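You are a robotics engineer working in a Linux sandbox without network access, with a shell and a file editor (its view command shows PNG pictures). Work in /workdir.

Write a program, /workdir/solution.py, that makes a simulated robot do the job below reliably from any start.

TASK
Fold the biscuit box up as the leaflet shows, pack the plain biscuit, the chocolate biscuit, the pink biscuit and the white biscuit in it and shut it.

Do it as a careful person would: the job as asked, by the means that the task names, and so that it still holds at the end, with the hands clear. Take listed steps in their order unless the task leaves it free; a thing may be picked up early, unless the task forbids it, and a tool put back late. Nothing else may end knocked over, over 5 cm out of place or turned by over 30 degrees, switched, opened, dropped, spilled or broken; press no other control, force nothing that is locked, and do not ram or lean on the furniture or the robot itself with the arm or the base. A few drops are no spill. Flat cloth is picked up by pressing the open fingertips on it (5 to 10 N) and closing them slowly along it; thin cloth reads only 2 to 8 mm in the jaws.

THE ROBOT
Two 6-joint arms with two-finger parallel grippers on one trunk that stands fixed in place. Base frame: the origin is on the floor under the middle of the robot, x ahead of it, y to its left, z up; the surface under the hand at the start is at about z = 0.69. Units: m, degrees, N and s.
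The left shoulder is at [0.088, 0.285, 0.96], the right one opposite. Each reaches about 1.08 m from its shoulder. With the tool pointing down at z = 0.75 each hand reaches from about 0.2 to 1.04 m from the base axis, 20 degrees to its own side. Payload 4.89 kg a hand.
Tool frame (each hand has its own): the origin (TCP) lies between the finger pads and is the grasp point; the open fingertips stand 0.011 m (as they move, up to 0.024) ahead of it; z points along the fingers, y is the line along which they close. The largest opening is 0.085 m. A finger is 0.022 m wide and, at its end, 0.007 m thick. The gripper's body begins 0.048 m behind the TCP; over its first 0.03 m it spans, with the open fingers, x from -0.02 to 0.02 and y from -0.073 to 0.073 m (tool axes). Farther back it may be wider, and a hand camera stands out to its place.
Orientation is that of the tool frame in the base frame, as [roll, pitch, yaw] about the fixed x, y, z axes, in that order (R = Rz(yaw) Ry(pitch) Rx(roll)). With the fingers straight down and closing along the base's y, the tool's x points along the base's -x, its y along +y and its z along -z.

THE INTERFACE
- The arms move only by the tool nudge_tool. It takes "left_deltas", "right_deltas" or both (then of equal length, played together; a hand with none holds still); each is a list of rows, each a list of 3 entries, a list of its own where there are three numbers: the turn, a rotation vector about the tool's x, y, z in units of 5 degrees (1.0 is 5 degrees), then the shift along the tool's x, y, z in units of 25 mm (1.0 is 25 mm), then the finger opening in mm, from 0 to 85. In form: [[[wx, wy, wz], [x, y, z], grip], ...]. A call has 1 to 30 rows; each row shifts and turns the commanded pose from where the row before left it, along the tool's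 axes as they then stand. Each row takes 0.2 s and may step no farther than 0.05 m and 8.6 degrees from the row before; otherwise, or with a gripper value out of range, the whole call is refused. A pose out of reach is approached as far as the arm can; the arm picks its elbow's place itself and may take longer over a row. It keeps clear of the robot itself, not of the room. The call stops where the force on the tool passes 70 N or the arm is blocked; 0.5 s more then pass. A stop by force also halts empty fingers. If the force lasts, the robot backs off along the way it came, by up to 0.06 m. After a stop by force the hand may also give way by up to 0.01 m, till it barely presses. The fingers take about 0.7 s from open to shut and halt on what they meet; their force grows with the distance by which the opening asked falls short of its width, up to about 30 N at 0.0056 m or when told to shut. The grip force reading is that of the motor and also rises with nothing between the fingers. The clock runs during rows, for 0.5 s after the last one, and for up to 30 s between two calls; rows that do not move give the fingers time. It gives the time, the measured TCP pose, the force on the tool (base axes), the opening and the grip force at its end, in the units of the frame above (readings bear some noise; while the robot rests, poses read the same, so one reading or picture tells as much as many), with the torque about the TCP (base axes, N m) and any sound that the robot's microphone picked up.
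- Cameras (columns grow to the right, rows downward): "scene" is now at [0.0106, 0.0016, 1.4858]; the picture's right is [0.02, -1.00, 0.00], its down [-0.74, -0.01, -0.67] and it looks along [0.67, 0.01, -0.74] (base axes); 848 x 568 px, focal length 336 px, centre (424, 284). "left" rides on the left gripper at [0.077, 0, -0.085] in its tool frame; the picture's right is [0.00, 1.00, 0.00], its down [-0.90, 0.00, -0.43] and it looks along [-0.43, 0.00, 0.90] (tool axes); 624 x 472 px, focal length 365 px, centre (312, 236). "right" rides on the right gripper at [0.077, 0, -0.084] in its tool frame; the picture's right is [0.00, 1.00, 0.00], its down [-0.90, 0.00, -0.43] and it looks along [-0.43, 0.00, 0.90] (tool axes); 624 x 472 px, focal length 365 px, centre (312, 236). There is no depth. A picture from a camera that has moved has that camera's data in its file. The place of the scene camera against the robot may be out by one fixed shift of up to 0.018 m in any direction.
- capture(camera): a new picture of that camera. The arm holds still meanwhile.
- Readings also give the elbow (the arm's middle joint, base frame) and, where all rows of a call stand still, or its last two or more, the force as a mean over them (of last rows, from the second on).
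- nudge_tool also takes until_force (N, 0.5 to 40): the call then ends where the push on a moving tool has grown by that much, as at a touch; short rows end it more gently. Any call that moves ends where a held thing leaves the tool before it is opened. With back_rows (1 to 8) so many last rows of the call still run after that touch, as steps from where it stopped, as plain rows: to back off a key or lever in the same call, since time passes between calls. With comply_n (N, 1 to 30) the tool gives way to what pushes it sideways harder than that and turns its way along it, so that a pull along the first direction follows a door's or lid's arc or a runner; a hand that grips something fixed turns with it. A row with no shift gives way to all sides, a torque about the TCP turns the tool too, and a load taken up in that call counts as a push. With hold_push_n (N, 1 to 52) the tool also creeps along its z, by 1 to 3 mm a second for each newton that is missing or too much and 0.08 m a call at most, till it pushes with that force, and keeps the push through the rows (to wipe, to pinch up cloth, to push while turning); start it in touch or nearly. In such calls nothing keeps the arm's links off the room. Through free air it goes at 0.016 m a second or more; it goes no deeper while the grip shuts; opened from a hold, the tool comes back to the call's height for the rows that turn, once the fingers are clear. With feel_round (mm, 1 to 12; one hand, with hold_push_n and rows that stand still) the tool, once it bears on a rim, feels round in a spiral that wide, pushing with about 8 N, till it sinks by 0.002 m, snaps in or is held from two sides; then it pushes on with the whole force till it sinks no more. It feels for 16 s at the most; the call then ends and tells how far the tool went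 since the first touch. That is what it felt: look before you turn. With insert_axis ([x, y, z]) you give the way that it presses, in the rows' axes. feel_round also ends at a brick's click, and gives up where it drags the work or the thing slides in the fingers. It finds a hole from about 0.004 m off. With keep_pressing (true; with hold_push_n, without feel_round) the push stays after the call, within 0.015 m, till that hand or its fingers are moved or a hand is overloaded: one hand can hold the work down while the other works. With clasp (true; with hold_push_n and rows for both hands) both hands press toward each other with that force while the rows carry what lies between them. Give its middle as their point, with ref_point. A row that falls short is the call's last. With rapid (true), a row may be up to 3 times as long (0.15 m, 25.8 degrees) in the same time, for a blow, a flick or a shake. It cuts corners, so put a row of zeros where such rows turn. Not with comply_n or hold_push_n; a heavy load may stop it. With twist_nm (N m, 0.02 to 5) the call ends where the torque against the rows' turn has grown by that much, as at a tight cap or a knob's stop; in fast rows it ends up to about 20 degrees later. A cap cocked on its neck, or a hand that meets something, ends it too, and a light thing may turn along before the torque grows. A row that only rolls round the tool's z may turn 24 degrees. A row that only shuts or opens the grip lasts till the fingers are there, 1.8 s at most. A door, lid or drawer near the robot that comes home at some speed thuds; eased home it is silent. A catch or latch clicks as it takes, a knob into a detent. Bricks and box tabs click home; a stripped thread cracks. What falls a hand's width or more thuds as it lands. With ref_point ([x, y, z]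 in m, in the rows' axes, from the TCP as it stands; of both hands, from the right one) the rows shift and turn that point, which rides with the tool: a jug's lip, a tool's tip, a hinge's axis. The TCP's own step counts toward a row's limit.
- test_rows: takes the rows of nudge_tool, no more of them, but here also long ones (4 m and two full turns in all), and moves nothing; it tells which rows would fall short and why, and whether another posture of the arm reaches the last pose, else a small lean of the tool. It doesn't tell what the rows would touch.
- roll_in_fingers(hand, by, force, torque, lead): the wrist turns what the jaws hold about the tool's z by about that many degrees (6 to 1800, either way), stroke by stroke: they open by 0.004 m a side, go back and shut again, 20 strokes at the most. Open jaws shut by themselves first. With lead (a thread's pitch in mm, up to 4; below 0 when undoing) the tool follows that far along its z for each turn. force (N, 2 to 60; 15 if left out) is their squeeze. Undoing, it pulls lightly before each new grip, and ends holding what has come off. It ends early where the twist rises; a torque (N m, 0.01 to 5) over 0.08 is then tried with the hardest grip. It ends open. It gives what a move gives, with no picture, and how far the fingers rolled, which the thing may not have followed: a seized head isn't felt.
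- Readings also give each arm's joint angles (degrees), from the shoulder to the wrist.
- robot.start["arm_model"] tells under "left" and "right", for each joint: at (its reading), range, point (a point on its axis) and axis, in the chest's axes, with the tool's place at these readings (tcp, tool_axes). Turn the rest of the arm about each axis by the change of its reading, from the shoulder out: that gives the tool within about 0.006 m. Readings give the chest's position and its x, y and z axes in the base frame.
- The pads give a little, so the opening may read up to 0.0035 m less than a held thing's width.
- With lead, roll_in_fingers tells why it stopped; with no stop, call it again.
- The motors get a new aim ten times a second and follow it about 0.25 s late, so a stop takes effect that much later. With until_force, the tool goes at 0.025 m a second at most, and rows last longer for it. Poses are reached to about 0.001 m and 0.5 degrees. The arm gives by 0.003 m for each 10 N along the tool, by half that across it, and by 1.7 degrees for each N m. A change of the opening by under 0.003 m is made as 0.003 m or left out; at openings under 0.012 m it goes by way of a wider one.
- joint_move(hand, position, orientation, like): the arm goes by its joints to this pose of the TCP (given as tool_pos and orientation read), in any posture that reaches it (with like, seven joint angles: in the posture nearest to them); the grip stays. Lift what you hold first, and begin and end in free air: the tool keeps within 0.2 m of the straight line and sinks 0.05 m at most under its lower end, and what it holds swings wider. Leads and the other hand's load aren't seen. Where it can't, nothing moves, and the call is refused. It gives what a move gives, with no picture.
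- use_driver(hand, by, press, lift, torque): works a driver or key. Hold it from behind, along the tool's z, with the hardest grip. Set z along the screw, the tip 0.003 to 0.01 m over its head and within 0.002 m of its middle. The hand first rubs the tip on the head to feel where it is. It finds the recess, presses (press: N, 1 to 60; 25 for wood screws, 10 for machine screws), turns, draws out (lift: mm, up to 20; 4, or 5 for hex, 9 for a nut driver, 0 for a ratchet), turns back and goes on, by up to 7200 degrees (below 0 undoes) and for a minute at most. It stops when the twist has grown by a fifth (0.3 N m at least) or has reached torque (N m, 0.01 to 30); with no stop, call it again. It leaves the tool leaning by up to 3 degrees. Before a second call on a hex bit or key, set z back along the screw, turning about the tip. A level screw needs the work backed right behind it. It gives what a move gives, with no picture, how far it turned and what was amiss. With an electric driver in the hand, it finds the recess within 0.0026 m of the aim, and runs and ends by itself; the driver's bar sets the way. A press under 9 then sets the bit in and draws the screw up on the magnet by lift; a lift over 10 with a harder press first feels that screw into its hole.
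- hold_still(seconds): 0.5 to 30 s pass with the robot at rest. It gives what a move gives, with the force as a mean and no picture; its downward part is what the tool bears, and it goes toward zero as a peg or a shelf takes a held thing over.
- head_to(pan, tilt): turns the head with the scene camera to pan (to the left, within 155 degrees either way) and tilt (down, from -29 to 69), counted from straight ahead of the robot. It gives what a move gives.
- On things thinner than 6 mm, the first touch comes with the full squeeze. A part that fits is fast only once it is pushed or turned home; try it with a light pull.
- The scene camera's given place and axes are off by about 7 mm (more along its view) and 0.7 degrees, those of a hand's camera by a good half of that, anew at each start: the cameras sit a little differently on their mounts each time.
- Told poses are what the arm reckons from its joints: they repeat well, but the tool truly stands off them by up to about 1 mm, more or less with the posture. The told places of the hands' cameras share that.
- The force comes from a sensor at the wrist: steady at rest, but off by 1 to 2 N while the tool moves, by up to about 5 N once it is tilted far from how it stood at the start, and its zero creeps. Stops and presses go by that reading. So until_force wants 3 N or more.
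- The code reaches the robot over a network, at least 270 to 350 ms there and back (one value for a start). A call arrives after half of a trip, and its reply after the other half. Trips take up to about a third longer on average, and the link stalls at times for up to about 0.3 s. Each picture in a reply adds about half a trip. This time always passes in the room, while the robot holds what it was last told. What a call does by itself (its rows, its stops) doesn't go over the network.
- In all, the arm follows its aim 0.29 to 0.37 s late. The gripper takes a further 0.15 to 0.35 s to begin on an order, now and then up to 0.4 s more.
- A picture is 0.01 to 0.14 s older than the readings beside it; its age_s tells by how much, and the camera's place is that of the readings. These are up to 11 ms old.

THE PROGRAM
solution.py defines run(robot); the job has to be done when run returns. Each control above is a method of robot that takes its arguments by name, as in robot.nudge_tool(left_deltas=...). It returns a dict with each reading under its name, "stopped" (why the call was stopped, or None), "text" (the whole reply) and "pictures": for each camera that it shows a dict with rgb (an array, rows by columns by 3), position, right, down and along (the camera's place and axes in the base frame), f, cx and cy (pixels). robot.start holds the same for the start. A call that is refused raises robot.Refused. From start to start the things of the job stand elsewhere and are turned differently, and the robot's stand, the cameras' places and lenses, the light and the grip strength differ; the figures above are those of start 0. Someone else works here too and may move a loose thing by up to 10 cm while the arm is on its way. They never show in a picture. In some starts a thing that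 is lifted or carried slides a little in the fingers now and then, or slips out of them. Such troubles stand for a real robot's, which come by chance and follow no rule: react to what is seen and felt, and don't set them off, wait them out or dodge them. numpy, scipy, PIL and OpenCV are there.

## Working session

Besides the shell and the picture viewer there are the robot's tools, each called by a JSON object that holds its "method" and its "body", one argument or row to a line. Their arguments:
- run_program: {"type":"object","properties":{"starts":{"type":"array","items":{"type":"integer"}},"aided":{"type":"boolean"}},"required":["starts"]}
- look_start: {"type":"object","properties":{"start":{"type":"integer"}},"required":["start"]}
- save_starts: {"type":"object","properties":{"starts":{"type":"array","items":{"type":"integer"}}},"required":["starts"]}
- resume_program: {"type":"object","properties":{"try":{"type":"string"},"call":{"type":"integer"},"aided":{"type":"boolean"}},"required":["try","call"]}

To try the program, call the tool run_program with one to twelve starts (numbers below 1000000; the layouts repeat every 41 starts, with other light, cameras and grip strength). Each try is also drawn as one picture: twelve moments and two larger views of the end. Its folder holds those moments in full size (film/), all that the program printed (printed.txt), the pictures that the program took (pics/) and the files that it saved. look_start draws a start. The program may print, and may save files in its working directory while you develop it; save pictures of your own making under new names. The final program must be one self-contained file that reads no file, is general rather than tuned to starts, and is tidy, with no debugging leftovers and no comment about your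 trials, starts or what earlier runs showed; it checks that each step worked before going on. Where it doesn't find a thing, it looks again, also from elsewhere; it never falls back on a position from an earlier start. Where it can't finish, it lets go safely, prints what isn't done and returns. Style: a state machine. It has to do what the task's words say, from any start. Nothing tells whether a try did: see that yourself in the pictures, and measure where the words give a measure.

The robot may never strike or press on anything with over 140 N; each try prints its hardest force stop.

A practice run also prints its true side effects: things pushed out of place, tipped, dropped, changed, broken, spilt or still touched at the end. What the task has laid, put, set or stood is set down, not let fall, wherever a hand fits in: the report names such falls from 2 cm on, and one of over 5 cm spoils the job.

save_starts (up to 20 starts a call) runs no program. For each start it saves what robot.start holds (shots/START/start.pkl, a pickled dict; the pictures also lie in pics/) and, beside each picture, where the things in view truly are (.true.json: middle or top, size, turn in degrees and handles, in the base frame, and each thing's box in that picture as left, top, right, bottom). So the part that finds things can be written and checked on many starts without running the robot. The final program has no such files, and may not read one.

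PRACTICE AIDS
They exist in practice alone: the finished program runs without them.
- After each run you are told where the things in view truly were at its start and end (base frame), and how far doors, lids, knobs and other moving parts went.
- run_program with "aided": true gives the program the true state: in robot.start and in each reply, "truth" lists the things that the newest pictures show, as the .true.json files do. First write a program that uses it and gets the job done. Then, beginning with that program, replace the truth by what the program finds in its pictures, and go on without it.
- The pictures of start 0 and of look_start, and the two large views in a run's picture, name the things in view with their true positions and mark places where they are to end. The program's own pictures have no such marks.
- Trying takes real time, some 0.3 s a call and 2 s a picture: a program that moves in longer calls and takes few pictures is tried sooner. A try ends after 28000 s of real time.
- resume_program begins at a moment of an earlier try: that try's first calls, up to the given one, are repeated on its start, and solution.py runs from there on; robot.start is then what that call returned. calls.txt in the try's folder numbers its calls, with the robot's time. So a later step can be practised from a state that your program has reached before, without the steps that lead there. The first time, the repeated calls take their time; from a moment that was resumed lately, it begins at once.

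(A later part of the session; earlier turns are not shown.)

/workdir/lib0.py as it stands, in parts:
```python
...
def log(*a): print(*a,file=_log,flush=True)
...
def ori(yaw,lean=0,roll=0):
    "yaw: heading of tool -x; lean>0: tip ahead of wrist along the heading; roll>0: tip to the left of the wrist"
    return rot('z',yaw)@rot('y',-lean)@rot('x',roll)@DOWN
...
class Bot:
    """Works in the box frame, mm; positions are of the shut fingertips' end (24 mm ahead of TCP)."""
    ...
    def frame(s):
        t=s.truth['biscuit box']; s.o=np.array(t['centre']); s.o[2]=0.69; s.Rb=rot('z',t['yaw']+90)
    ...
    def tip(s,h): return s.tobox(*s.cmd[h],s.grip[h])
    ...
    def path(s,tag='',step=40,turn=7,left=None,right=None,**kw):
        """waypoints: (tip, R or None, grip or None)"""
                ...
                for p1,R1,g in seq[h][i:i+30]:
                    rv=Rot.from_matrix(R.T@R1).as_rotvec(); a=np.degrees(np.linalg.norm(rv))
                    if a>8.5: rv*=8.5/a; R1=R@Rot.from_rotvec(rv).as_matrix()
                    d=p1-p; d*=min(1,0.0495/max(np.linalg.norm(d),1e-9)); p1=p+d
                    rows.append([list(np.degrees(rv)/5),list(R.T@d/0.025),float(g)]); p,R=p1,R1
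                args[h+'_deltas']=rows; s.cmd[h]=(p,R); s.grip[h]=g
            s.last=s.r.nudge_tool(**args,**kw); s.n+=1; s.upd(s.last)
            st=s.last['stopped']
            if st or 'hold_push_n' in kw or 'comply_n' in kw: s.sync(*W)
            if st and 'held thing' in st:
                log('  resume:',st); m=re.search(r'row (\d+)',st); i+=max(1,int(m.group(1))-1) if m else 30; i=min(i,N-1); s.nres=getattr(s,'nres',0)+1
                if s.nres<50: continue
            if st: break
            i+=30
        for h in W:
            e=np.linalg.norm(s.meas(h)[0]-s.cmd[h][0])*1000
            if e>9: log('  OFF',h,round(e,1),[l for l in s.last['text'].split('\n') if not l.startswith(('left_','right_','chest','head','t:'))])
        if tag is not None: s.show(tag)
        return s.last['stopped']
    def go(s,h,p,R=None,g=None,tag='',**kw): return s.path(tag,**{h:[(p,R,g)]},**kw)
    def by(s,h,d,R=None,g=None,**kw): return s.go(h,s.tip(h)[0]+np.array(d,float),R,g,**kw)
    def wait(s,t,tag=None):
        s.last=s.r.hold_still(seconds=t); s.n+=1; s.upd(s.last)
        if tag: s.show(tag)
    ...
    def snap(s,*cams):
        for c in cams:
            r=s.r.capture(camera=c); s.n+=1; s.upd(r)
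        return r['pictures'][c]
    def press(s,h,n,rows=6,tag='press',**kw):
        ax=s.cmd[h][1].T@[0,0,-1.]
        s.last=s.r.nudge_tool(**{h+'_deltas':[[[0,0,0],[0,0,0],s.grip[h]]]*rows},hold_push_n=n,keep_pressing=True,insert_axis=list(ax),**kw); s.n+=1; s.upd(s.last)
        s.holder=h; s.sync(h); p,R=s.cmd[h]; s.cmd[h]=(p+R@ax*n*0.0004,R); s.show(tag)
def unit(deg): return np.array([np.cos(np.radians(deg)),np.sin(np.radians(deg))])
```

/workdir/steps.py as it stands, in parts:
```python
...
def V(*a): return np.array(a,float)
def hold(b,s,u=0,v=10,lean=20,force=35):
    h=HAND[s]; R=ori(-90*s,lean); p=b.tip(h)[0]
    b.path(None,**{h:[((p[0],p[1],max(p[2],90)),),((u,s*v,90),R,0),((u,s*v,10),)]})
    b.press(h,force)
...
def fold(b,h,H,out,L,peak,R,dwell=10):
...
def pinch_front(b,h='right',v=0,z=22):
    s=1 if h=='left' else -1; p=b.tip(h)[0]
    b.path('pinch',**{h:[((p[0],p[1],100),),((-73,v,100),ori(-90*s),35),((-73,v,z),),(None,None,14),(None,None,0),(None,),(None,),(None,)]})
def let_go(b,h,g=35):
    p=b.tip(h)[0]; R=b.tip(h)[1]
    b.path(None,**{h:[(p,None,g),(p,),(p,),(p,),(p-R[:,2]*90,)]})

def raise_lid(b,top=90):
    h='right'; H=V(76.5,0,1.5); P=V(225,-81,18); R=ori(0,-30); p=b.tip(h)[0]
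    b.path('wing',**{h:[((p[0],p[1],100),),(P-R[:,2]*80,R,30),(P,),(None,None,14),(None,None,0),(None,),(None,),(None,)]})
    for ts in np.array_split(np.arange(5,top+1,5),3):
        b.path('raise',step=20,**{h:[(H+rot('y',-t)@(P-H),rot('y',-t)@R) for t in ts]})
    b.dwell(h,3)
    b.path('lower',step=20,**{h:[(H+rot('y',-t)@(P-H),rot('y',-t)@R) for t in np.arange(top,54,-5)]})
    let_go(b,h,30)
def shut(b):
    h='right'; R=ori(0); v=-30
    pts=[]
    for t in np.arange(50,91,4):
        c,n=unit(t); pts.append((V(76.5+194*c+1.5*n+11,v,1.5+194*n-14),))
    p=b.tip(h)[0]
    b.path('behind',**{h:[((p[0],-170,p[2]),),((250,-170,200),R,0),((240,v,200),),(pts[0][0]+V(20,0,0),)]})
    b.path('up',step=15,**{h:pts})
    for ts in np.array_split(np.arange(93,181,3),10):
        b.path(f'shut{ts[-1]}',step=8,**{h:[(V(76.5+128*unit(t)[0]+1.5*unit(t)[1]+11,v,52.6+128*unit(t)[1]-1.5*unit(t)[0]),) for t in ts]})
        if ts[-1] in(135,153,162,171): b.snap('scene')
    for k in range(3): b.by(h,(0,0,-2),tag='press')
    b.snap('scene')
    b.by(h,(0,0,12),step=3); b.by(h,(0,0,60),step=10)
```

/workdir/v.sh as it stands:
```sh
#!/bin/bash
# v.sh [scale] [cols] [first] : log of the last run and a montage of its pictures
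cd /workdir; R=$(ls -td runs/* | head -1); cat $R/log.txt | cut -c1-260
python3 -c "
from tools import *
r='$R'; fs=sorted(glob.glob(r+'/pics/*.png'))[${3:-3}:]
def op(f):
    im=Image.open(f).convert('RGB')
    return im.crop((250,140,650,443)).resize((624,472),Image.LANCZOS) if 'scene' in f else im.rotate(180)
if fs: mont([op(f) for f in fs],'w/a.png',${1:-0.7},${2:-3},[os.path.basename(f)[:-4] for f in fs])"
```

View /workdir/w/a.png

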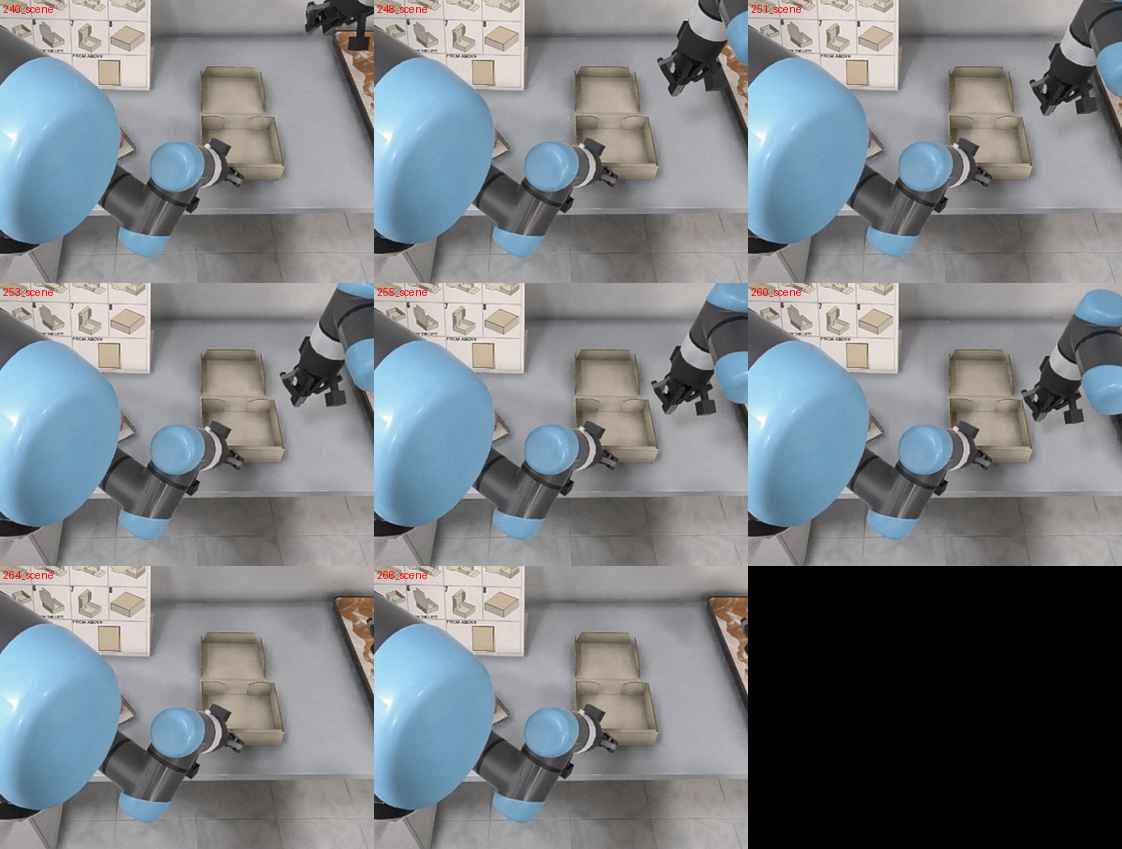

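```bash
cd /workdir && python3 - <<'E'
s=open('/workdir/lib0.py').read()
s=s.replace("            if st or 'hold_push_n'","            if 'out of reach' in s.last['text']: log(s.last['text']); raise SystemExit('reach')\n            if st or 'hold_push_n'")
s=s.replace("""if e>9: log('  OFF',h,round(e,1),[l for l in s.last['text'].split('\\n') if not l.startswith(('left_','right_','chest','head','t:'))])""","""if e>12: log('  OFF',h,round(e,1))""")
open('/workdir/lib0.py','w').write(s)
s=open('/workdir/steps.py').read()
s=s.replace("P=V(225,-81,18); R=ori(0,-30)","P=V(225,-81,18); R=ori(0,-10)")
open('/workdir/steps.py','w').write(s)
E
```

```text
(no output)
```

{"method": "resume_program", "body": {
  "try": "025_start3",
  "call": 177,
  "aided": true
}}

```text
start 3: the program ran to its end; ended at 593 s after 37 calls; force stops 0; side effects: box front is still touched; box roll is still touched; picture: runs/027_start3/film.png
truly, at the start (base frame, m): biscuit box middle [0.664, -0.13, 0.691], turned -90.0 degrees; plain biscuit middle [0.713, 0.172, 0.708], turned 33.0 degrees; biscuit box inside top [0.666, -0.13, 0.693], turned -90.0 degrees; chocolate biscuit middle [0.664, 0.242, 0.708], turned 83.0 degrees; pink biscuit middle [0.635, 0.121, 0.708], turned 133.0 degrees; white biscuit middle [0.586, 0.191, 0.708], turned -177.0 degrees; biscuit tray middle [0.65, 0.182, 0.694], turned 123.0 degrees; box leaflet middle [0.93, 0.237, 0.823], turned -93.0 degrees; biscuit box right side middle [0.664, -0.242, 0.691], turned to -0.0 degrees (shut 90.0, open 0.0); biscuit box right front ear middle [0.562, -0.242, 0.691], turned to -0.0 degrees (shut 90.0, open 0.0); biscuit box front wall middle [0.562, -0.13, 0.691], turned to -0.0 degrees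 (shut 90.0, open 0.0); biscuit box wall top middle [0.533, -0.13, 0.691], turned to -0.0 degrees (shut 90.0, open 0.0); biscuit box inner wall middle [0.505, -0.13, 0.691], turned to -0.0 degrees (shut 90.0, open 0.0); biscuit box right back ear middle [0.766, -0.242, 0.691], turned to 0.0 degrees (shut 90.0, open 0.0); biscuit box back wall middle [0.767, -0.13, 0.691], turned to -0.0 degrees (shut 90.0, open 0.0); biscuit box left side middle [0.664, -0.018, 0.691], turned to -0.0 degrees (shut 90.0, open 0.0)
truly, at the end (base frame, m): biscuit box middle [0.609, -0.181, 0.691], turned -92.0 degrees; biscuit box inside top [0.611, -0.181, 0.693], turned -92.0 degrees; pink biscuit middle [0.635, 0.121, 0.708], turned 133.0 degrees; biscuit box wall top middle [0.537, -0.178, 0.743], turned to 88.1 degrees (shut 90.0, open 0.0); biscuit box front wall middle [0.533, -0.178, 0.717], turned to 90.5 degrees (shut 90.0, open 0.0); biscuit box left side middle [0.613, -0.095, 0.717], turned to 89.9 degrees (shut 90.0, open 0.0); biscuit box right front ear middle [0.534, -0.236, 0.717], turned to 90.5 degrees (shut 90.0, open 0.0); biscuit box right side middle [0.606, -0.268, 0.717], turned to 89.2 degrees (shut 90.0, open 0.0); biscuit box left back ear middle [0.685, -0.126, 0.717], turned to 89.5 degrees (shut 90.0, open 0.0); biscuit box back wall middle [0.705, -0.185, 0.708], turned to 40.8 degrees (shut 90.0, open 0.0); biscuit box right back ear middle [0.681, -0.242, 0.717], turned to 88.3 degrees (shut 90.0, open 0.0); biscuit box right lid wing middle [0.765, -0.269, 0.789], turned to 90.2 degrees (shut 90.0, open 0.0); biscuit box left lid wing middle [0.771, -0.105, 0.789], turned to 89.2 degrees (shut 90.0, open 0.0); biscuit box lid middle [0.778, -0.187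, 0.772], turned to 0.4 degrees (shut 90.0, open 0.0); biscuit box lid flap middle [0.816, -0.189, 0.832], turned to 99.2 degrees (shut 90.0, open 0.0); biscuit tray middle [0.65, 0.182, 0.694], turned 123.0 degrees
truly, parts that move: biscuit box right side turns from 90 (shut) to 0 (open) degrees: -0 at the start, -0 to 89.2 on the way, 89.2 at the end; biscuit box right front ear turns from 90 (shut) to 0 (open) degrees: -0 at the start, -0 to 90.5 on the way, 90.5 at the end; biscuit box front wall turns from 90 (shut) to 0 (open) degrees: -0 at the start, -0 to 90.5 on the way, 90.5 at the end; biscuit box wall top turns from 90 (shut) to 0 (open) degrees: -0 at the start, -0 to 88.1 on the way, 88.1 at the end; biscuit box inner wall turns from 90 (shut) to 0 (open) degrees: -0 at the start, -0 to 91.1 on the way, 91.1 at the end; biscuit box right back ear turns from 90 (shut) to 0 (open) degrees: 0 at the start, 0 to 89.5 on the way, 88.3 at the end; biscuit box back wall turns from 90 (shut) to 0 (open) degrees: -0 at the start, -0.1 to 88.8 on the way, 40.8 at the end; biscuit box left side turns from 90 (shut) to 0 (open) degrees: -0 at the start, -0 to 90 on the way, 89.9 at the end
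```

```bash
cd /workdir && ./v.sh 0.6 3 1
```

```text
#2 press L(-77.1,39.2,53.3) F(-4.1,0.5,12.7) w0 R(147.3,-198.3,98.0) F(-0.2,0.4,-0.5) w0 LS=90 RS=89 LB=90 RW=94 RB=88 box(0,0,1,y0,t0) 
#4 wing R(225.5,-81.2,18.8) F(2.6,-0.8,-0.2) w3 RW=90 FL=99 LS=90 RB=88 LW=89 RS=89 LB=90 box(0,0,1,y0,t0) 
#5 raise R(199.0,-81.4,90.8) F(5.7,-1.9,-0.2) w3 RW=90 FL=99 LID=5 LS=90 RB=88 BW=25 LW=89 RS=89 LB=90 box(2,0,2,y0,t1) 
#6 raise R(137.5,-81.2,138.6) F(4.4,-1.4,0.6) w3 RW=90 FL=99 LID=3 LS=90 RB=88 BW=58 LW=89 RS=89 LB=90 box(2,0,2,y0,t0) 
#7 raise R(61.4,-81.1,149.8) F(3.4,-1.3,1.2) w3 RW=90 FL=99 LID=2 LS=90 RS=89 RB=90 BW=89 LW=89 LB=90 box(3,0,2,y0,t0) 
#8 dwell R(61.4,-81.2,149.8) F(3.0,-1.7,1.7) w3 RW=90 FL=99 LID=2 LS=90 RS=89 RB=90 BW=89 LW=89 LB=90 box(3,0,1,y0,t0) 
#9 lower R(149.1,-81.0,134.1) F(2.7,-0.2,4.1) w3 RW=90 FL=99 LID=3 LS=90 RB=88 BW=54 LW=89 RS=89 LB=90 box(3,0,1,y0,t0) 
#12 behind R(233.9,-29.7,136.3) F(0.7,0.2,0.5) w0 FL=99 RW=90 LS=90 LW=89 RS=89 LB=90 BW=39 RB=88 box(1,0,1,y0,t0) 
#13 up R(89.3,-29.7,181.8) F(0.3,0.1,-0.2) w0 LS=90 FL=99 RW=90 RS=89 LW=89 LB=90 RB=88 BW=41 box(1,0,1,y0,t0) 
#14 shut99 R(69.1,-30.1,179.5) F(0.7,0.0,-0.2) w0 LS=90 RW=90 FL=99 RS=89 LB=90 RB=88 LW=89 BW=41 box(1,0,1,y0,t0) 
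#15 shut108 R(49.7,-29.3,174.6) F(1.1,0.4,0.0) w0 LS=90 RW=90 RS=89 FL=99 LB=90 RB=88 LW=89 BW=41 box(1,0,1,y0,t0) 
#16 shut117 R(31.8,-29.8,167.8) F(1.1,-0.4,0.1) w0 LS=90 RW=90 RS=89 RB=88 LB=90 FL=99 BW=41 LW=89 box(1,0,1,y0,t0) 
#17 shut126 R(13.8,-29.7,157.6) F(0.7,0.2,0.1) w0 LS=90 RS=89 RB=88 LB=90 RW=90 BW=41 FL=99 LW=89 box(1,0,1,y0,t0) 
#18 shut135 R(-1.4,-30.2,144.7) F(0.4,0.3,-0.1) w0 LS=90 RS=89 RB=88 LB=90 BW=41 RW=90 LW=89 FL=99 box(1,0,1,y0,t0) 
#20 shut144 R(-14.5,-29.6,128.9) F(1.0,0.7,0.4) w0 LS=90 RS=89 RB=88 LB=90 BW=41 RW=90 LW=89 FL=99 box(1,0,1,y0,t0) 
#21 shut153 R(-25.0,-29.9,112.0) F(0.6,0.3,0.1) w0 LS=90 RS=89 RB=88 LB=90 BW=41 RW=90 LW=89 FL=99 box(1,0,1,y0,t0) 
#23 shut162 R(-33.4,-30.2,93.7) F(0.4,0.1,0.2) w0 LS=90 RS=89 RB=88 LB=90 BW=41 RW=90 LW=89 FL=99 box(1,0,1,y0,t0) 
#25 shut171 R(-38.1,-29.6,74.3) F(1.1,0.3,0.2) w0 RS=89 LS=90 RB=88 LB=90 BW=41 RW=90 LW=89 FL=99 box(1,0,1,y0,t0) 
#27 shut180 R(-40.4,-29.3,54.3) F(0.9,0.4,-0.3) w0 RS=89 LS=90 RB=88 BW=41 LB=90 RW=90 LW=89 FL=99 box(1,0,1,y0,t0) 
#28 press L(-80.7,39.0,48.5) F(-4.3,-1.7,14.4) w0 R(-39.9,-29.4,51.9) F(0.6,0.2,0.1) w0 RS=89 LS=90 RB=88 BW=41 LB=90 RW=90 LW=89 FL=99 box(1,0,1,y0,t0) 
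#29 press L(-80.7,39.0,48.5) F(-3.9,-1.3,14.4) w0 R(-40.3,-29.5,50.2) F(0.5,0.1,-0.2) w0 RS=89 LS=90 RB=88 BW=41 LB=90 RW=90 LW=89 FL=99 box(1,0,1,y0,t0) 
#30 press L(-80.7,39.0,48.5) F(-4.0,-1.5,14.2) w0 R(-39.5,-29.4,48.3) F(0.5,0.2,0.2) w0 RS=89 LS=90 RB=88 BW=41 LB=90 RW=90 LW=89 FL=99 box(1,0,1,y0,t0) 
#32  R(-40.1,-29.4,60.2) F(1.0,0.3,-0.6) w0 RS=89 LS=90 RB=88 BW=41 LB=90 RW=90 LW=89 FL=99 box(1,0,1,y0,t0) 
#33  R(-39.9,-29.1,119.9) F(0.8,0.2,0.1) w0 LS=90 RS=89 RB=88 LB=90 BW=41 RW=90 LW=89 FL=99 box(1,0,1,y0,t0) 
#34  R(0.4,-199.8,150.1) F(0.4,0.4,0.1) w0 LS=90 RS=89 LB=90 BW=41 RB=88 RW=90 LW=89 FL=99 box(1,0,1,y0,t0) 
#36 end R(0.5,-199.7,150.1) F(0.7,1.1,0.1) w0 LS=90 RS=89 LB=90 BW=41 RB=88 RW=90 LW=89 FL=99 box(1,0,1,y0,t0) 
```

View /workdir/w/a.png

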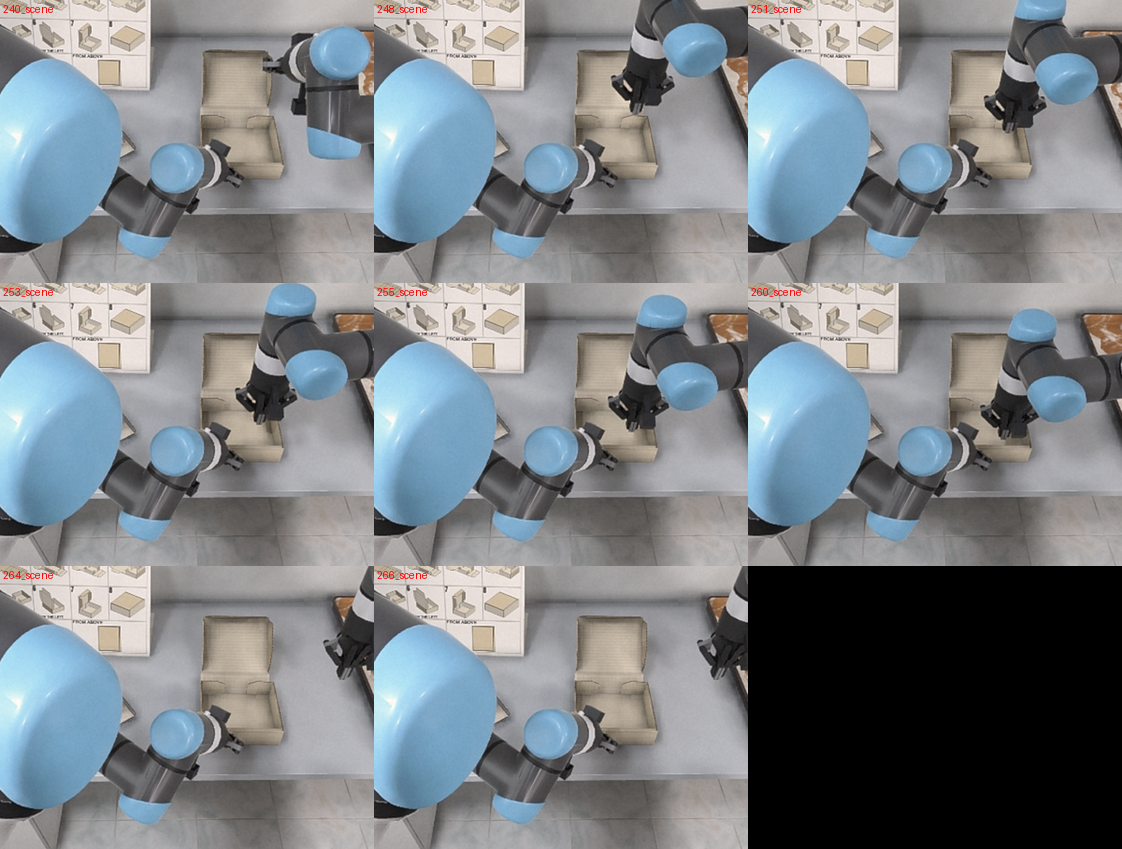

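```bash
cd /workdir && sed -i 's/for t in np.arange(50,91,4):/for t in np.arange(34,91,4):/; s/((240,v,200),)/((270,v,200),)/; s/((250,-170,200),R,0)/((270,-170,200),R,0)/' steps.py && cat > solution.py <<'E'
import sys; sys.path.insert(0,'/workdir')
from steps import *
def run(robot):
    b=Bot(robot); b.frame(); b.mute='LF RF FW WT IW'.split(); b.holder='left'
    shut(b)
    b.go('right',(0,-200,150)); b.snap('scene'); b.wait(10,'end'); b.snap('scene')
E
sed -n '186,190p' runs/027_start3/calls.txt
```

```text
186 539.4 s nudge_tool
187 542.4 s nudge_tool
188 542.8 s capture
189 547.4 s nudge_tool
190 550.8 s nudge_tool
```

{"method": "resume_program", "body": {
  "try": "027_start3",
  "call": 188,
  "aided": true
}}

```text
start 3: the program ran to its end; ended at 594 s after 26 calls; force stops 0; side effects: box front is still touched; box roll is still touched; picture: runs/028_start3/film.png
truly, at the start (base frame, m): biscuit box middle [0.664, -0.13, 0.691], turned -90.0 degrees; plain biscuit middle [0.713, 0.172, 0.708], turned 33.0 degrees; biscuit box inside top [0.666, -0.13, 0.693], turned -90.0 degrees; chocolate biscuit middle [0.664, 0.242, 0.708], turned 83.0 degrees; pink biscuit middle [0.635, 0.121, 0.708], turned 133.0 degrees; white biscuit middle [0.586, 0.191, 0.708], turned -177.0 degrees; biscuit tray middle [0.65, 0.182, 0.694], turned 123.0 degrees; box leaflet middle [0.93, 0.237, 0.823], turned -93.0 degrees; biscuit box right side middle [0.664, -0.242, 0.691], turned to -0.0 degrees (shut 90.0, open 0.0); biscuit box right front ear middle [0.562, -0.242, 0.691], turned to -0.0 degrees (shut 90.0, open 0.0); biscuit box front wall middle [0.562, -0.13, 0.691], turned to -0.0 degrees (shut 90.0, open 0.0); biscuit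 box wall top middle [0.533, -0.13, 0.691], turned to -0.0 degrees (shut 90.0, open 0.0); biscuit box inner wall middle [0.505, -0.13, 0.691], turned to -0.0 degrees (shut 90.0, open 0.0); biscuit box right back ear middle [0.766, -0.242, 0.691], turned to 0.0 degrees (shut 90.0, open 0.0); biscuit box back wall middle [0.767, -0.13, 0.691], turned to -0.0 degrees (shut 90.0, open 0.0); biscuit box left side middle [0.664, -0.018, 0.691], turned to -0.0 degrees (shut 90.0, open 0.0)
truly, at the end (base frame, m): biscuit box middle [0.609, -0.181, 0.691], turned -92.0 degrees; biscuit box inside top [0.611, -0.181, 0.693], turned -92.0 degrees; pink biscuit middle [0.635, 0.121, 0.708], turned 133.0 degrees; biscuit box wall top middle [0.537, -0.178, 0.743], turned to 88.1 degrees (shut 90.0, open 0.0); biscuit box front wall middle [0.533, -0.178, 0.717], turned to 90.5 degrees (shut 90.0, open 0.0); biscuit box left side middle [0.613, -0.095, 0.717], turned to 89.9 degrees (shut 90.0, open 0.0); biscuit box right front ear middle [0.534, -0.236, 0.717], turned to 90.3 degrees (shut 90.0, open 0.0); biscuit box right lid wing middle [0.68, -0.266, 0.799], turned to 90.2 degrees (shut 90.0, open 0.0); biscuit box right side middle [0.606, -0.268, 0.717], turned to 89.5 degrees (shut 90.0, open 0.0); biscuit box left back ear middle [0.685, -0.126, 0.717], turned to 89.1 degrees (shut 90.0, open 0.0); biscuit box left lid wing middle [0.686, -0.102, 0.799], turned to 89.2 degrees (shut 90.0, open 0.0); biscuit box lid flap middle [0.668, -0.183, 0.862], turned to 98.5 degrees (shut 90.0, open 0.0); biscuit box back wall middle [0.702, -0.185, 0.711], turned to 49.9 degrees (shut 90.0, open 0.0); biscuit box lid middle [0.703, -0.185, 0.8], turned to 52.8 degrees (shut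 90.0, open 0.0); biscuit box right back ear middle [0.681, -0.242, 0.717], turned to 88.3 degrees (shut 90.0, open 0.0); biscuit tray middle [0.65, 0.182, 0.694], turned 123.0 degrees
truly, parts that move: biscuit box right side turns from 90 (shut) to 0 (open) degrees: -0 at the start, -0 to 89.5 on the way, 89.5 at the end; biscuit box right front ear turns from 90 (shut) to 0 (open) degrees: -0 at the start, -0 to 90.3 on the way, 90.3 at the end; biscuit box front wall turns from 90 (shut) to 0 (open) degrees: -0 at the start, -0 to 90.5 on the way, 90.5 at the end; biscuit box wall top turns from 90 (shut) to 0 (open) degrees: -0 at the start, -0 to 88.1 on the way, 88.1 at the end; biscuit box inner wall turns from 90 (shut) to 0 (open) degrees: -0 at the start, -0 to 91.1 on the way, 91.1 at the end; biscuit box right back ear turns from 90 (shut) to 0 (open) degrees: 0 at the start, 0 to 90 on the way, 88.3 at the end; biscuit box back wall turns from 90 (shut) to 0 (open) degrees: -0 at the start, -0.1 to 90.5 on the way, 49.9 at the end; biscuit box left side turns from 90 (shut) to 0 (open) degrees: -0 at the start, -0 to 90 on the way, 89.9 at the end
```

```bash
cd /workdir && ./v.sh 0.6 3 1
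```

```text
#1 behind R(269.1,-29.0,96.5) F(0.9,0.2,0.3) w0 FL=99 LS=90 RW=90 LW=89 RS=89 LB=90 BW=39 RB=88 box(1,0,1,y0,t0) 
#2 up R(89.7,-29.4,182.1) F(1.3,0.2,-1.1) w0 FL=99 LID=6 RW=90 LS=90 LW=89 RS=89 LB=90 RB=89 BW=86 box(1,0,1,y0,t0) 
#3 shut99 R(69.7,-29.4,180.0) F(1.5,0.4,0.4) w0 FL=99 LID=8 RW=90 LS=90 LW=89 RS=89 LB=90 RB=90 BW=90 box(1,0,1,y0,t0) 
#4 shut108 R(50.4,-29.8,175.8) F(2.0,0.4,-0.3) w0 FL=99 LID=17 RW=90 LS=90 LW=89 RS=89 LB=90 RB=90 BW=90 box(1,0,2,y0,t0) 
#5 shut117 R(31.3,-29.6,168.4) F(2.2,1.1,0.4) w0 FL=99 LID=26 RW=90 LS=90 LW=89 RS=89 RB=90 LB=90 BW=90 box(1,0,1,y0,t0) 
#6 shut126 R(13.9,-29.3,158.0) F(1.9,0.3,0.2) w0 FL=99 LID=35 RW=90 LS=90 LW=89 RS=89 RB=90 BW=90 LB=90 box(1,0,2,y0,t0) 
#7 shut135 R(-1.1,-29.8,145.3) F(1.9,0.5,0.4) w0 FL=99 LID=44 RW=90 LS=90 LW=89 RS=89 RB=90 BW=90 LB=90 box(1,0,1,y0,t0) 
#9 shut144 R(-15.0,-30.0,130.1) F(1.7,0.7,1.1) w0 FL=99 LID=53 RW=90 LW=89 LS=90 RS=89 RB=90 BW=90 LB=90 box(1,0,1,y0,t0) 
#10 shut153 R(-25.3,-29.7,113.0) F(1.2,0.7,1.3) w0 FL=99 LID=62 RW=90 LW=89 LS=90 RS=89 RB=90 BW=90 LB=90 box(1,0,1,y0,t0) 
#12 shut162 R(-32.8,-29.6,94.6) F(1.1,0.2,1.3) w0 FL=99 LID=71 RW=90 LW=89 LS=90 RS=89 RB=90 BW=90 LB=90 box(1,0,1,y0,t0) 
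#14 shut171 R(-38.3,-29.6,74.7) F(1.3,0.2,0.9) w0 FL=99 LID=80 RW=90 RS=89 LW=89 LS=90 RB=90 BW=90 LB=90 box(1,0,1,y0,t0) 
#16 shut180 R(-40.1,-29.4,55.5) F(1.6,-0.4,1.9) w0 FL=99 LID=89 RW=90 RS=89 LW=89 LS=90 RB=90 BW=90 LB=90 box(1,0,1,y0,t0) 
#17 press L(-80.5,38.7,48.5) F(-4.0,-1.5,14.0) w0 R(-39.5,-29.6,53.0) F(-0.0,0.2,1.2) w0 FL=99 LID=90 RW=90 RS=89 LW=89 LS=90 RB=90 BW=90 LB=90 box(1,0,1,y0,t0) 
#18 press L(-80.5,38.7,48.5) F(-3.9,-1.6,13.9) w0 R(-39.8,-29.5,51.7) F(1.4,-0.2,1.6) w0 LID=91 FL=99 RW=90 RS=89 LW=89 LS=90 RB=90 BW=90 LB=90 box(1,0,1,y0,t0) 
#19 press L(-80.5,38.7,48.5) F(-3.7,-1.4,14.0) w0 R(-40.0,-29.5,49.6) F(1.1,0.2,1.3) w0 LID=92 FL=99 RW=90 RS=89 LW=89 LS=90 RB=90 BW=90 LB=90 box(1,0,1,y0,t0) 
#21  R(-39.8,-29.3,60.9) F(0.6,-0.1,0.1) w0 FL=99 LID=88 RW=90 RS=90 LW=89 LS=90 RB=90 BW=89 LB=90 box(1,0,1,y0,t0) 
#22  R(-39.8,-29.3,120.6) F(0.5,0.5,-0.5) w0 FL=98 LID=68 RW=90 LW=89 LS=90 RS=90 RB=89 BW=84 LB=89 box(1,0,1,y0,t0) 
#23  R(0.2,-199.6,150.1) F(0.7,0.8,0.1) w0 LS=90 RW=90 RS=90 LB=89 LW=89 FL=98 BW=50 LID=53 RB=88 box(1,0,1,y0,t0) 
#25 end R(0.3,-199.4,150.1) F(0.6,0.9,-0.1) w0 LS=90 RW=90 RS=90 LB=89 LW=89 FL=98 BW=50 LID=53 RB=88 box(1,0,1,y0,t0) 
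```

View /workdir/w/a.png

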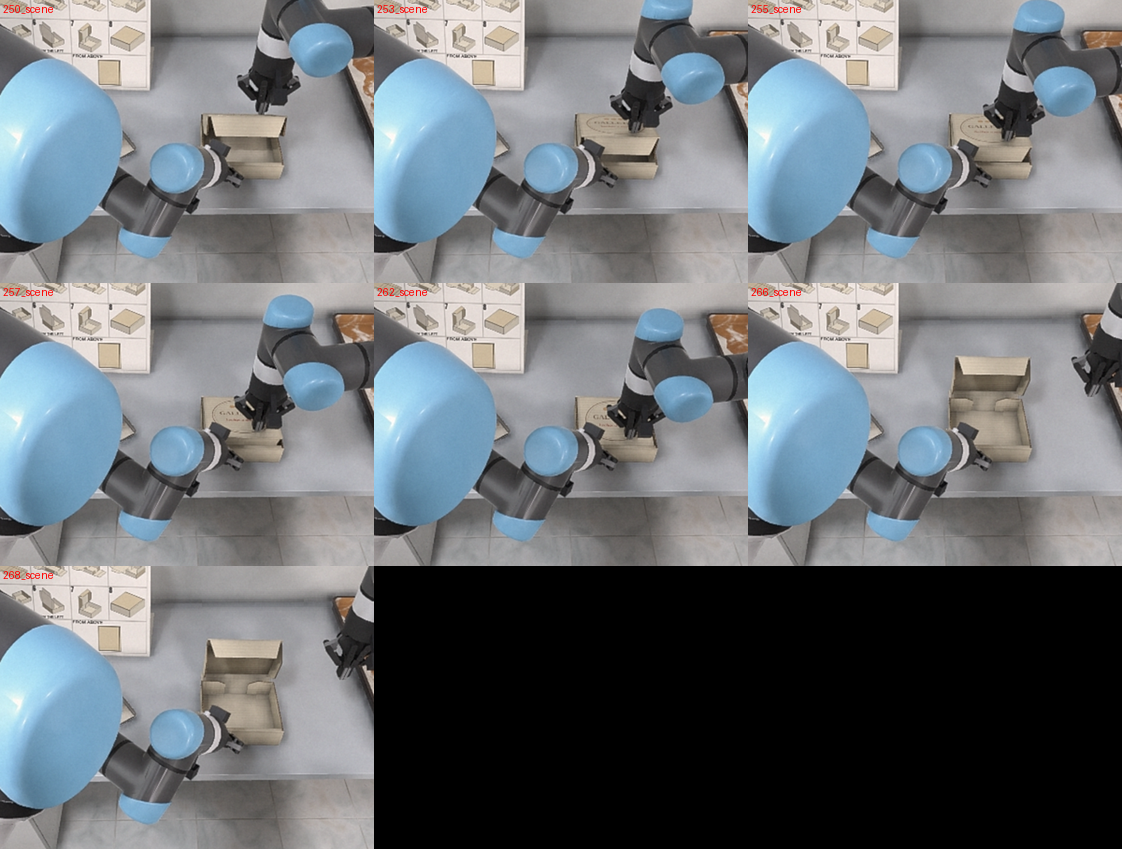

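```bash
cd /workdir
python3 - <<'E'
s=open('/workdir/steps.py').read()
a=s.index('def shut(b):')
s=s[:a]+'''def stand(b,v=40,lam=40):
    b.path(None,left=[((-130,v+30,110),ori(0,lam),0),((-76,v,62),)]); b.press('left',15)
def shut(b,vl=45,v=-40):
    h='right'; R=ori(40); hw=12.9
    pts=[]
    for t in np.arange(34,91,4):
        c,n=unit(t); pts.append((V(76.5+194*c+1.5*n+hw,v,1.5+194*n-14),))
    p=b.tip(h)[0]
    b.path('behind',**{h:[((p[0],-170,p[2]),),((270,-170,200),R,0),((270,v,200),),(pts[0][0]+V(20,0,0),)]})
    b.path('up',step=15,**{h:pts})
    on=lambda t:(V(76.5+115*unit(t)[0]+1.5*unit(t)[1]+hw,v,52.6+115*unit(t)[1]-1.5*unit(t)[0]),)
    b.path('shut155',step=10,**{h:[on(t) for t in np.arange(95,156,4)]}); b.snap('scene','left')
    p=b.tip('left')[0]
    for lam in (25,15,7,0): b.path('lean',turn=3,left=[(p,ori(0,lam))])
    b.press('left',15); b.snap('scene','left')
    for t in (159,163,167,171): b.path(f'shut{t}',step=4,**{h:[on(t)]})
    b.snap('scene','left')
    b.by('left',(-10,0,12),step=3,tag='horn off'); b.by('left',(-60,60,50))
    for t in (175,180): b.path(f'shut{t}',step=4,**{h:[on(t)]})
    b.by(h,(0,0,-1.5),tag='press')
    b.snap('scene')
    b.by(h,(0,0,12),step=3); b.by(h,(0,0,60),step=10)
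'''
open('/workdir/steps.py','w').write(s)
E
cat > solution.py <<'E'
import sys; sys.path.insert(0,'/workdir')
from steps import *
def run(robot):
    b=Bot(robot); b.frame(); b.mute='LF RF FW WT IW LS RS'.split()
    let_go(b,'left'); b.go('left',(0,200,120),ori(0),0)
    pinch_front(b); b.by('right',(-70,-50,1),step=15); let_go(b,'right'); b.go('right',(0,-220,120),ori(0),0)
    b.snap('scene'); b.frame()
    hold(b,-1,u=200,v=25,lean=25); b.snap('scene'); b.frame()
    fold(b,'left',(210,82),90,40,158,ori(-90))
    b.go('left',(150,170,100)); p=b.tip('right')[0]; b.path(None,right=[((p[0],p[1],90),),((150,-200,100),)])
    hold(b,1,u=200,v=25,lean=25); b.snap('scene'); b.frame()
    fold(b,'right',(210,-82),-90,40,158,ori(90))
    hold(b,1,u=160,v=30,lean=25); b.snap('scene'); b.frame()
    fold(b,'right',(270.3,0),0,41.7,105,ori(0),dwell=1)
    b.by('right',(-60,-150,40))
    p=b.tip('left')[0]; b.path(None,left=[((p[0],p[1],100),),((0,100,110),)])
    stand(b,45); b.snap('scene'); b.frame()
    raise_lid(b); b.snap('scene'); b.frame(); shut(b)
    b.go('right',(0,-200,150)); b.snap('scene'); b.wait(10,'end'); b.snap('scene')
E
```

```text
(no output)
```

{"method": "resume_program", "body": {
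  "try": "024_start3",
  "call": 118,
  "aided": true
}}

```text
start 3: the program ran to its end; ended at 580 s after 94 calls; force stops 2, the hardest at 78 N; side effects: none; picture: runs/029_start3/film.png
truly, at the start (base frame, m): biscuit box middle [0.664, -0.13, 0.691], turned -90.0 degrees; plain biscuit middle [0.713, 0.172, 0.708], turned 33.0 degrees; biscuit box inside top [0.666, -0.13, 0.693], turned -90.0 degrees; chocolate biscuit middle [0.664, 0.242, 0.708], turned 83.0 degrees; pink biscuit middle [0.635, 0.121, 0.708], turned 133.0 degrees; white biscuit middle [0.586, 0.191, 0.708], turned -177.0 degrees; biscuit tray middle [0.65, 0.182, 0.694], turned 123.0 degrees; box leaflet middle [0.93, 0.237, 0.823], turned -93.0 degrees; biscuit box right side middle [0.664, -0.242, 0.691], turned to -0.0 degrees (shut 90.0, open 0.0); biscuit box right front ear middle [0.562, -0.242, 0.691], turned to -0.0 degrees (shut 90.0, open 0.0); biscuit box front wall middle [0.562, -0.13, 0.691], turned to -0.0 degrees (shut 90.0, open 0.0); biscuit box wall top middle [0.533, -0.13, 0.691], turned to -0.0 degrees (shut 90.0, open 0.0); biscuit box inner wall middle [0.505, -0.13, 0.691], turned to -0.0 degrees (shut 90.0, open 0.0); biscuit box right back ear middle [0.766, -0.242, 0.691], turned to 0.0 degrees (shut 90.0, open 0.0); biscuit box back wall middle [0.767, -0.13, 0.691], turned to -0.0 degrees (shut 90.0, open 0.0); biscuit box left side middle [0.664, -0.018, 0.691], turned to -0.0 degrees (shut 90.0, open 0.0)
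truly, at the end (base frame, m): biscuit box middle [0.558, -0.177, 0.692], turned -109.0 degrees; plain biscuit middle [0.713, 0.172, 0.708], turned 33.0 degrees; biscuit box inside top [0.56, -0.177, 0.693], turned -109.0 degrees; chocolate biscuit middle [0.664, 0.242, 0.708], turned 83.0 degrees; pink biscuit middle [0.635, 0.121, 0.708], turned 133.0 degrees; white biscuit middle [0.586, 0.191, 0.708], turned -177.0 degrees; biscuit box wall top middle [0.488, -0.153, 0.742], turned to 95.0 degrees (shut 90.0, open 0.0); biscuit box right lid wing middle [0.611, -0.282, 0.803], turned to 89.7 degrees (shut 90.0, open 0.0); biscuit box front wall middle [0.485, -0.152, 0.717], turned to 89.5 degrees (shut 90.0, open 0.0); biscuit box left side middle [0.586, -0.095, 0.717], turned to 89.9 degrees (shut 90.0, open 0.0); biscuit box lid flap middle [0.632, -0.202, 0.883], turned to 57.2 degrees (shut 90.0, open 0.0); biscuit box lid middle [0.656, -0.21, 0.802], turned to 45.0 degrees (shut 90.0, open 0.0); biscuit box right back ear middle [0.609, -0.256, 0.717], turned to 88.3 degrees (shut 90.0, open 0.0); biscuit box right side middle [0.53, -0.259, 0.717], turned to 89.8 degrees (shut 90.0, open 0.0); biscuit box left lid wing middle [0.664, -0.127, 0.803], turned to 91.0 degrees (shut 90.0, open 0.0); biscuit box left back ear middle [0.647, -0.146, 0.717], turned to 88.8 degrees (shut 90.0, open 0.0)
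truly, parts that move: biscuit box right side turns from 90 (shut) to 0 (open) degrees: -0 at the start, -0 to 89.8 on the way, 89.8 at the end; biscuit box right front ear turns from 90 (shut) to 0 (open) degrees: -0 at the start, -0 to 90.4 on the way, 89.6 at the end; biscuit box front wall turns from 90 (shut) to 0 (open) degrees: -0 at the start, -0 to 90.6 on the way, 89.5 at the end; biscuit box wall top turns from 90 (shut) to 0 (open) degrees: -0 at the start, -0 to 95.1 on the way, 95 at the end; biscuit box inner wall turns from 90 (shut) to 0 (open) degrees: -0 at the start, -0 to 91.4 on the way, 84.2 at the end; biscuit box right back ear turns from 90 (shut) to 0 (open) degrees: 0 at the start, 0 to 90 on the way, 88.3 at the end; biscuit box back wall turns from 90 (shut) to 0 (open) degrees: -0 at the start, -0.1 to 90.5 on the way, 66.2 at the end; biscuit box left side turns from 90 (shut) to 0 (open) degrees: -0 at the start, -0 to 90 on the way, 89.9 at the end
```

```bash
cd /workdir && ./v.sh 0.6 3 5 | grep -v -e edge -e lift1
```

```text
#2  L(-2.3,200.7,112.1) F(0.3,-0.1,0.4) w0 R(0.7,-169.4,100.5) F(0.1,0.4,0.0) w0 RB=88 LB=90 box(0,-4,2,y0,t0) 
#3 pinch L(-2.0,200.4,112.3) F(0.5,0.2,0.3) w0 R(-73.6,0.1,22.3) F(1.4,-0.3,1.5) w10 LB=90 RB=88 box(0,-3,2,y0,t0) 
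#4  L(-2.0,200.4,112.3) F(0.6,0.5,-0.1) w0 R(-143.8,-50.2,23.6) F(0.6,0.6,-0.8) w10 LB=90 RB=88 box(-70,-53,3,y0,t0) 
#6  L(-1.9,200.4,112.3) F(0.4,-0.2,-0.1) w0 R(-0.9,-220.1,120.3) F(0.7,0.4,-0.2) w0 RB=88 LB=90 box(-71,-53,2,y0,t0) 
#9 press L(68.5,253.9,112.9) F(0.3,0.2,0.2) w0 R(199.2,-24.1,7.1) F(-12.6,0.1,35.4) w0 RB=88 LB=90 box(0,0,2,y0,t0) 
#19 fold L(209.5,63.6,17.0) F(1.4,0.2,4.4) w0 LW=152 RB=88 LB=90 box(2,-1,2,y0,t0) 
#21 dwell L(209.4,63.5,16.5) F(1.6,0.1,3.7) w0 LW=153 RB=88 LB=90 box(2,-1,2,y0,t0) 
#22 back L(210.2,112.1,70.2) F(-0.0,0.2,0.3) w0 LW=92 RB=88 LB=90 box(2,-1,2,y0,t0) 
#23  L(149.5,169.9,99.8) F(0.6,-0.1,0.2) w0 LW=92 RB=88 LB=90 box(2,-1,2,y0,t0) 
#26 press L(200.4,25.0,6.8) F(-10.6,4.3,34.8) w0 R(149.1,-200.3,98.7) F(0.2,0.2,-1.0) w0 LW=92 LB=90 RB=88 box(2,-1,2,y0,t0) 
#35 fold R(210.4,-65.2,15.9) F(1.2,-1.9,2.6) w0 RW=156 LW=92 LB=90 RB=88 box(1,0,2,y0,t0) 
#37 dwell R(209.9,-64.7,15.0) F(2.2,-1.3,2.5) w0 RW=158 LW=92 LB=90 RB=88 box(1,0,2,y0,t0) 
#38 back R(209.7,-112.2,69.8) F(0.6,0.5,-0.6) w0 LW=92 RW=94 LB=90 RB=88 box(1,0,2,y0,t0) 
#40 press L(159.7,29.8,6.8) F(-9.9,4.1,35.6) w0 R(209.6,-112.0,69.9) F(1.0,0.5,-0.4) w0 LW=92 RW=94 LB=90 RB=88 box(1,0,2,y0,t0) 
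#49 fold R(275.2,-0.1,34.0) F(4.4,0.2,0.2) w0 FL=104 LW=92 LB=90 RW=94 RB=88 box(0,0,2,y0,t0) 
#50 dwell R(275.1,-0.1,34.0) F(3.9,-0.1,-0.8) w0 FL=104 LW=92 LB=90 RW=94 RB=88 box(0,0,2,y0,t0) 
#51 back R(300.0,0.1,70.0) F(0.4,0.3,-0.5) w0 LW=92 FL=57 LB=90 RW=94 RB=88 box(0,0,2,y0,t0) 
#52  R(240.4,-149.8,109.1) F(0.4,0.5,0.1) w0 LW=92 LB=90 RW=94 RB=88 FL=57 box(0,0,2,y0,t0) 
#55 press L(-76.8,43.7,51.8) F(-4.8,-0.8,13.2) w0 R(240.9,-149.7,108.2) F(0.7,0.4,-0.4) w0 RW=94 LB=90 FL=57 RB=88 box(0,0,1,y0,t0) 
#57 wing R(224.6,-82.2,18.6) F(2.6,-0.9,0.4) w3 RW=90 FL=57 RB=88 LW=92 box(1,1,1,y0,t0) 
#58 raise R(197.4,-82.0,91.3) F(5.2,-0.7,-0.4) w3 RW=90 LID=4 FL=57 RB=88 BW=26 LW=92 box(1,0,3,y0,t1) 
#59 raise R(136.5,-81.8,138.3) F(4.1,-0.3,0.7) w3 RW=90 LID=2 FL=57 RB=88 BW=59 LW=92 box(2,0,2,y0,t0) 
#60 raise R(60.8,-82.1,149.5) F(3.3,-1.0,1.9) w3 RW=90 LID=2 FL=57 RB=90 BW=89 LW=92 box(2,0,2,y0,t0) 
#61 dwell R(60.7,-82.2,149.4) F(3.4,-1.4,1.5) w3 RW=90 LID=2 FL=57 RB=90 BW=89 LW=92 box(2,0,2,y-1,t0) 
#62 lower R(147.5,-82.0,133.8) F(1.7,-1.3,2.9) w3 RW=90 FL=57 RB=88 BW=56 LW=92 box(3,0,1,y0,t0) 
#65 behind R(269.7,-39.2,96.7) F(0.7,0.0,0.2) w0 FL=57 RW=90 LW=92 LB=90 RB=88 box(0,0,1,y0,t0) 
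#66 up R(89.9,-39.8,182.2) F(1.7,-0.1,-0.4) w0 FL=57 LID=6 RW=90 LW=92 LB=90 RB=89 box(0,0,1,y0,t0) 
#67 shut155 R(-15.3,-40.4,103.2) F(1.2,-0.1,1.0) w0 FL=57 LID=64 RW=90 LW=92 RB=90 BW=90 box(0,0,1,y0,t0) 
#70 lean L(-80.3,43.7,50.6) F(-8.5,1.5,16.0) w0 R(-13.7,-40.5,104.9) F(5.0,-0.2,4.0) w0 FL=62 LID=63 RW=90 LW=92 RB=90 BW=90 LB=90 box(0,0,1,y0,t0) 
#71 lean L(-80.7,43.7,51.6) F(-8.2,1.5,17.7) w0 R(-12.6,-40.5,106.3) F(6.6,-0.2,6.3) w0 FL=72 LID=63 RW=90 LW=92 RB=90 BW=89 LB=90 box(0,0,1,y-1,t0) 
#72 lean L(-80.7,43.5,52.6) F(-9.4,1.7,20.8) w0 R(-14.3,-40.7,104.6) F(3.5,0.2,3.5) w0 FL=87 LID=63 RW=90 LW=92 RB=90 BW=90 LB=90 box(0,0,1,y-1,t0) 
#73 lean L(-80.4,43.4,53.6) F(-9.3,3.4,24.6) w0 R(-14.9,-40.6,104.2) F(2.9,-0.4,2.3) w0 FL=93 LID=63 RW=90 LW=92 RB=90 BW=90 LB=90 box(0,0,1,y-1,t0) 
#74 press L(-80.4,43.4,53.8) F(-6.4,0.3,13.9) w0 R(-15.0,-40.6,103.8) F(3.2,-0.4,2.3) w0 FL=93 LID=63 RW=90 LW=92 RB=90 BW=90 LB=90 box(0,0,1,y-1,t0) 
#77 shut159 R(-18.8,-39.8,93.9) F(1.9,0.0,2.3) w0 FL=95 LID=69 RW=90 LW=92 RB=90 BW=90 LB=90 box(0,0,1,y-1,t0) 
#78 shut163 R(-20.7,-39.6,87.9) F(3.6,-0.3,4.8) w0 FL=95 LID=73 RW=90 LW=92 RB=90 BW=90 LB=90 box(0,0,1,y-1,t0) 
#79 shut167 R(-20.8,-40.0,86.9) F(6.7,-0.6,19.5) w0 FL=95 LID=73 RW=90 LW=92 RB=90 BW=90 LB=90 box(1,0,1,y-1,t0) 
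  OFF right 14.8
#80 shut171 R(-20.0,-39.7,86.4) F(9.0,-0.8,36.0) w0 FL=93 LID=74 RW=90 LW=92 RB=90 BW=88 LB=90 box(1,0,1,y-1,t0) 
#83 horn off L(-89.6,45.0,59.4) F(0.4,-0.5,0.4) w0 R(-19.3,-39.6,86.2) F(9.8,-0.5,35.0) w0 FL=90 LID=76 LW=92 RB=90 BW=88 LB=90 box(0,0,1,y-1,t0) 
#84  L(-148.8,103.0,110.0) F(0.1,-0.1,0.3) w0 R(-19.2,-39.6,86.1) F(10.6,-0.9,34.9) w0 LID=76 FL=90 RB=89 BW=87 LW=92 LB=90 box(0,0,1,y-1,t0) 
#85 shut175 L(-148.7,102.9,109.9) F(-0.2,-0.2,0.2) w0 R(-18.0,-40.0,86.2) F(0.1,-2.3,9.8) w0 LID=77 FL=88 RB=89 BW=86 LW=91 LB=89 box(0,0,2,y-1,t0) stopped in row 6 (right hand): the force on the tool passed its limit at 78 N (the reading stops so far: 1, the 
#86 shut180 L(-148.7,103.0,109.9) F(-0.4,0.1,0.4) w0 R(-17.8,-39.9,86.3) F(-1.3,-0.9,8.7) w0 LID=77 FL=88 RB=89 BW=86 LW=91 LB=89 box(0,0,2,y-1,t0) stopped in row 9 (right hand): the force on the tool passed its limit at 73 N (the reading stops so far: 2, the 
#87 press L(-148.6,102.9,109.9) F(0.2,-0.1,0.5) w0 R(-17.7,-39.9,86.4) F(-0.3,-0.5,8.2) w0 LID=77 FL=87 RB=89 BW=86 LW=91 LB=89 box(0,0,2,y-1,t0)  stops so far: 2, the hardest at 78 N
#89  L(-148.5,102.8,109.8) F(0.4,0.0,0.4) w0 R(-17.6,-40.7,94.8) F(1.1,0.4,-0.2) w0 LID=73 FL=57 RB=89 LW=91 BW=86 box(-2,-1,2,y-2,t0)  stops so far: 2, the hardest at 78 N
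#90  L(-148.5,102.8,109.8) F(0.2,0.2,0.3) w0 R(-17.3,-40.5,155.2) F(0.5,0.4,-0.5) w0 FL=57 LID=55 LW=91 RB=88 BW=66 box(-50,6,2,y-17,t0)  stops so far: 2, the hardest at 78 N
#91  L(-148.4,102.6,109.8) F(0.1,-0.5,0.2) w0 R(0.2,-200.6,147.4) F(0.6,0.5,0.0) w0 FL=57 LID=45 RB=88 LW=91 box(-50,5,2,y-18,t0)  stops so far: 2, the hardest at 78 N
#93 end L(-148.5,102.7,109.8) F(-0.1,-0.0,0.4) w0 R(0.2,-200.5,147.5) F(0.8,0.5,0.2) w0 RW=90 FL=57 LID=45 RB=88 box(-50,5,2,y-18,t0)  stops so far: 2, the hardest at 78 N
```

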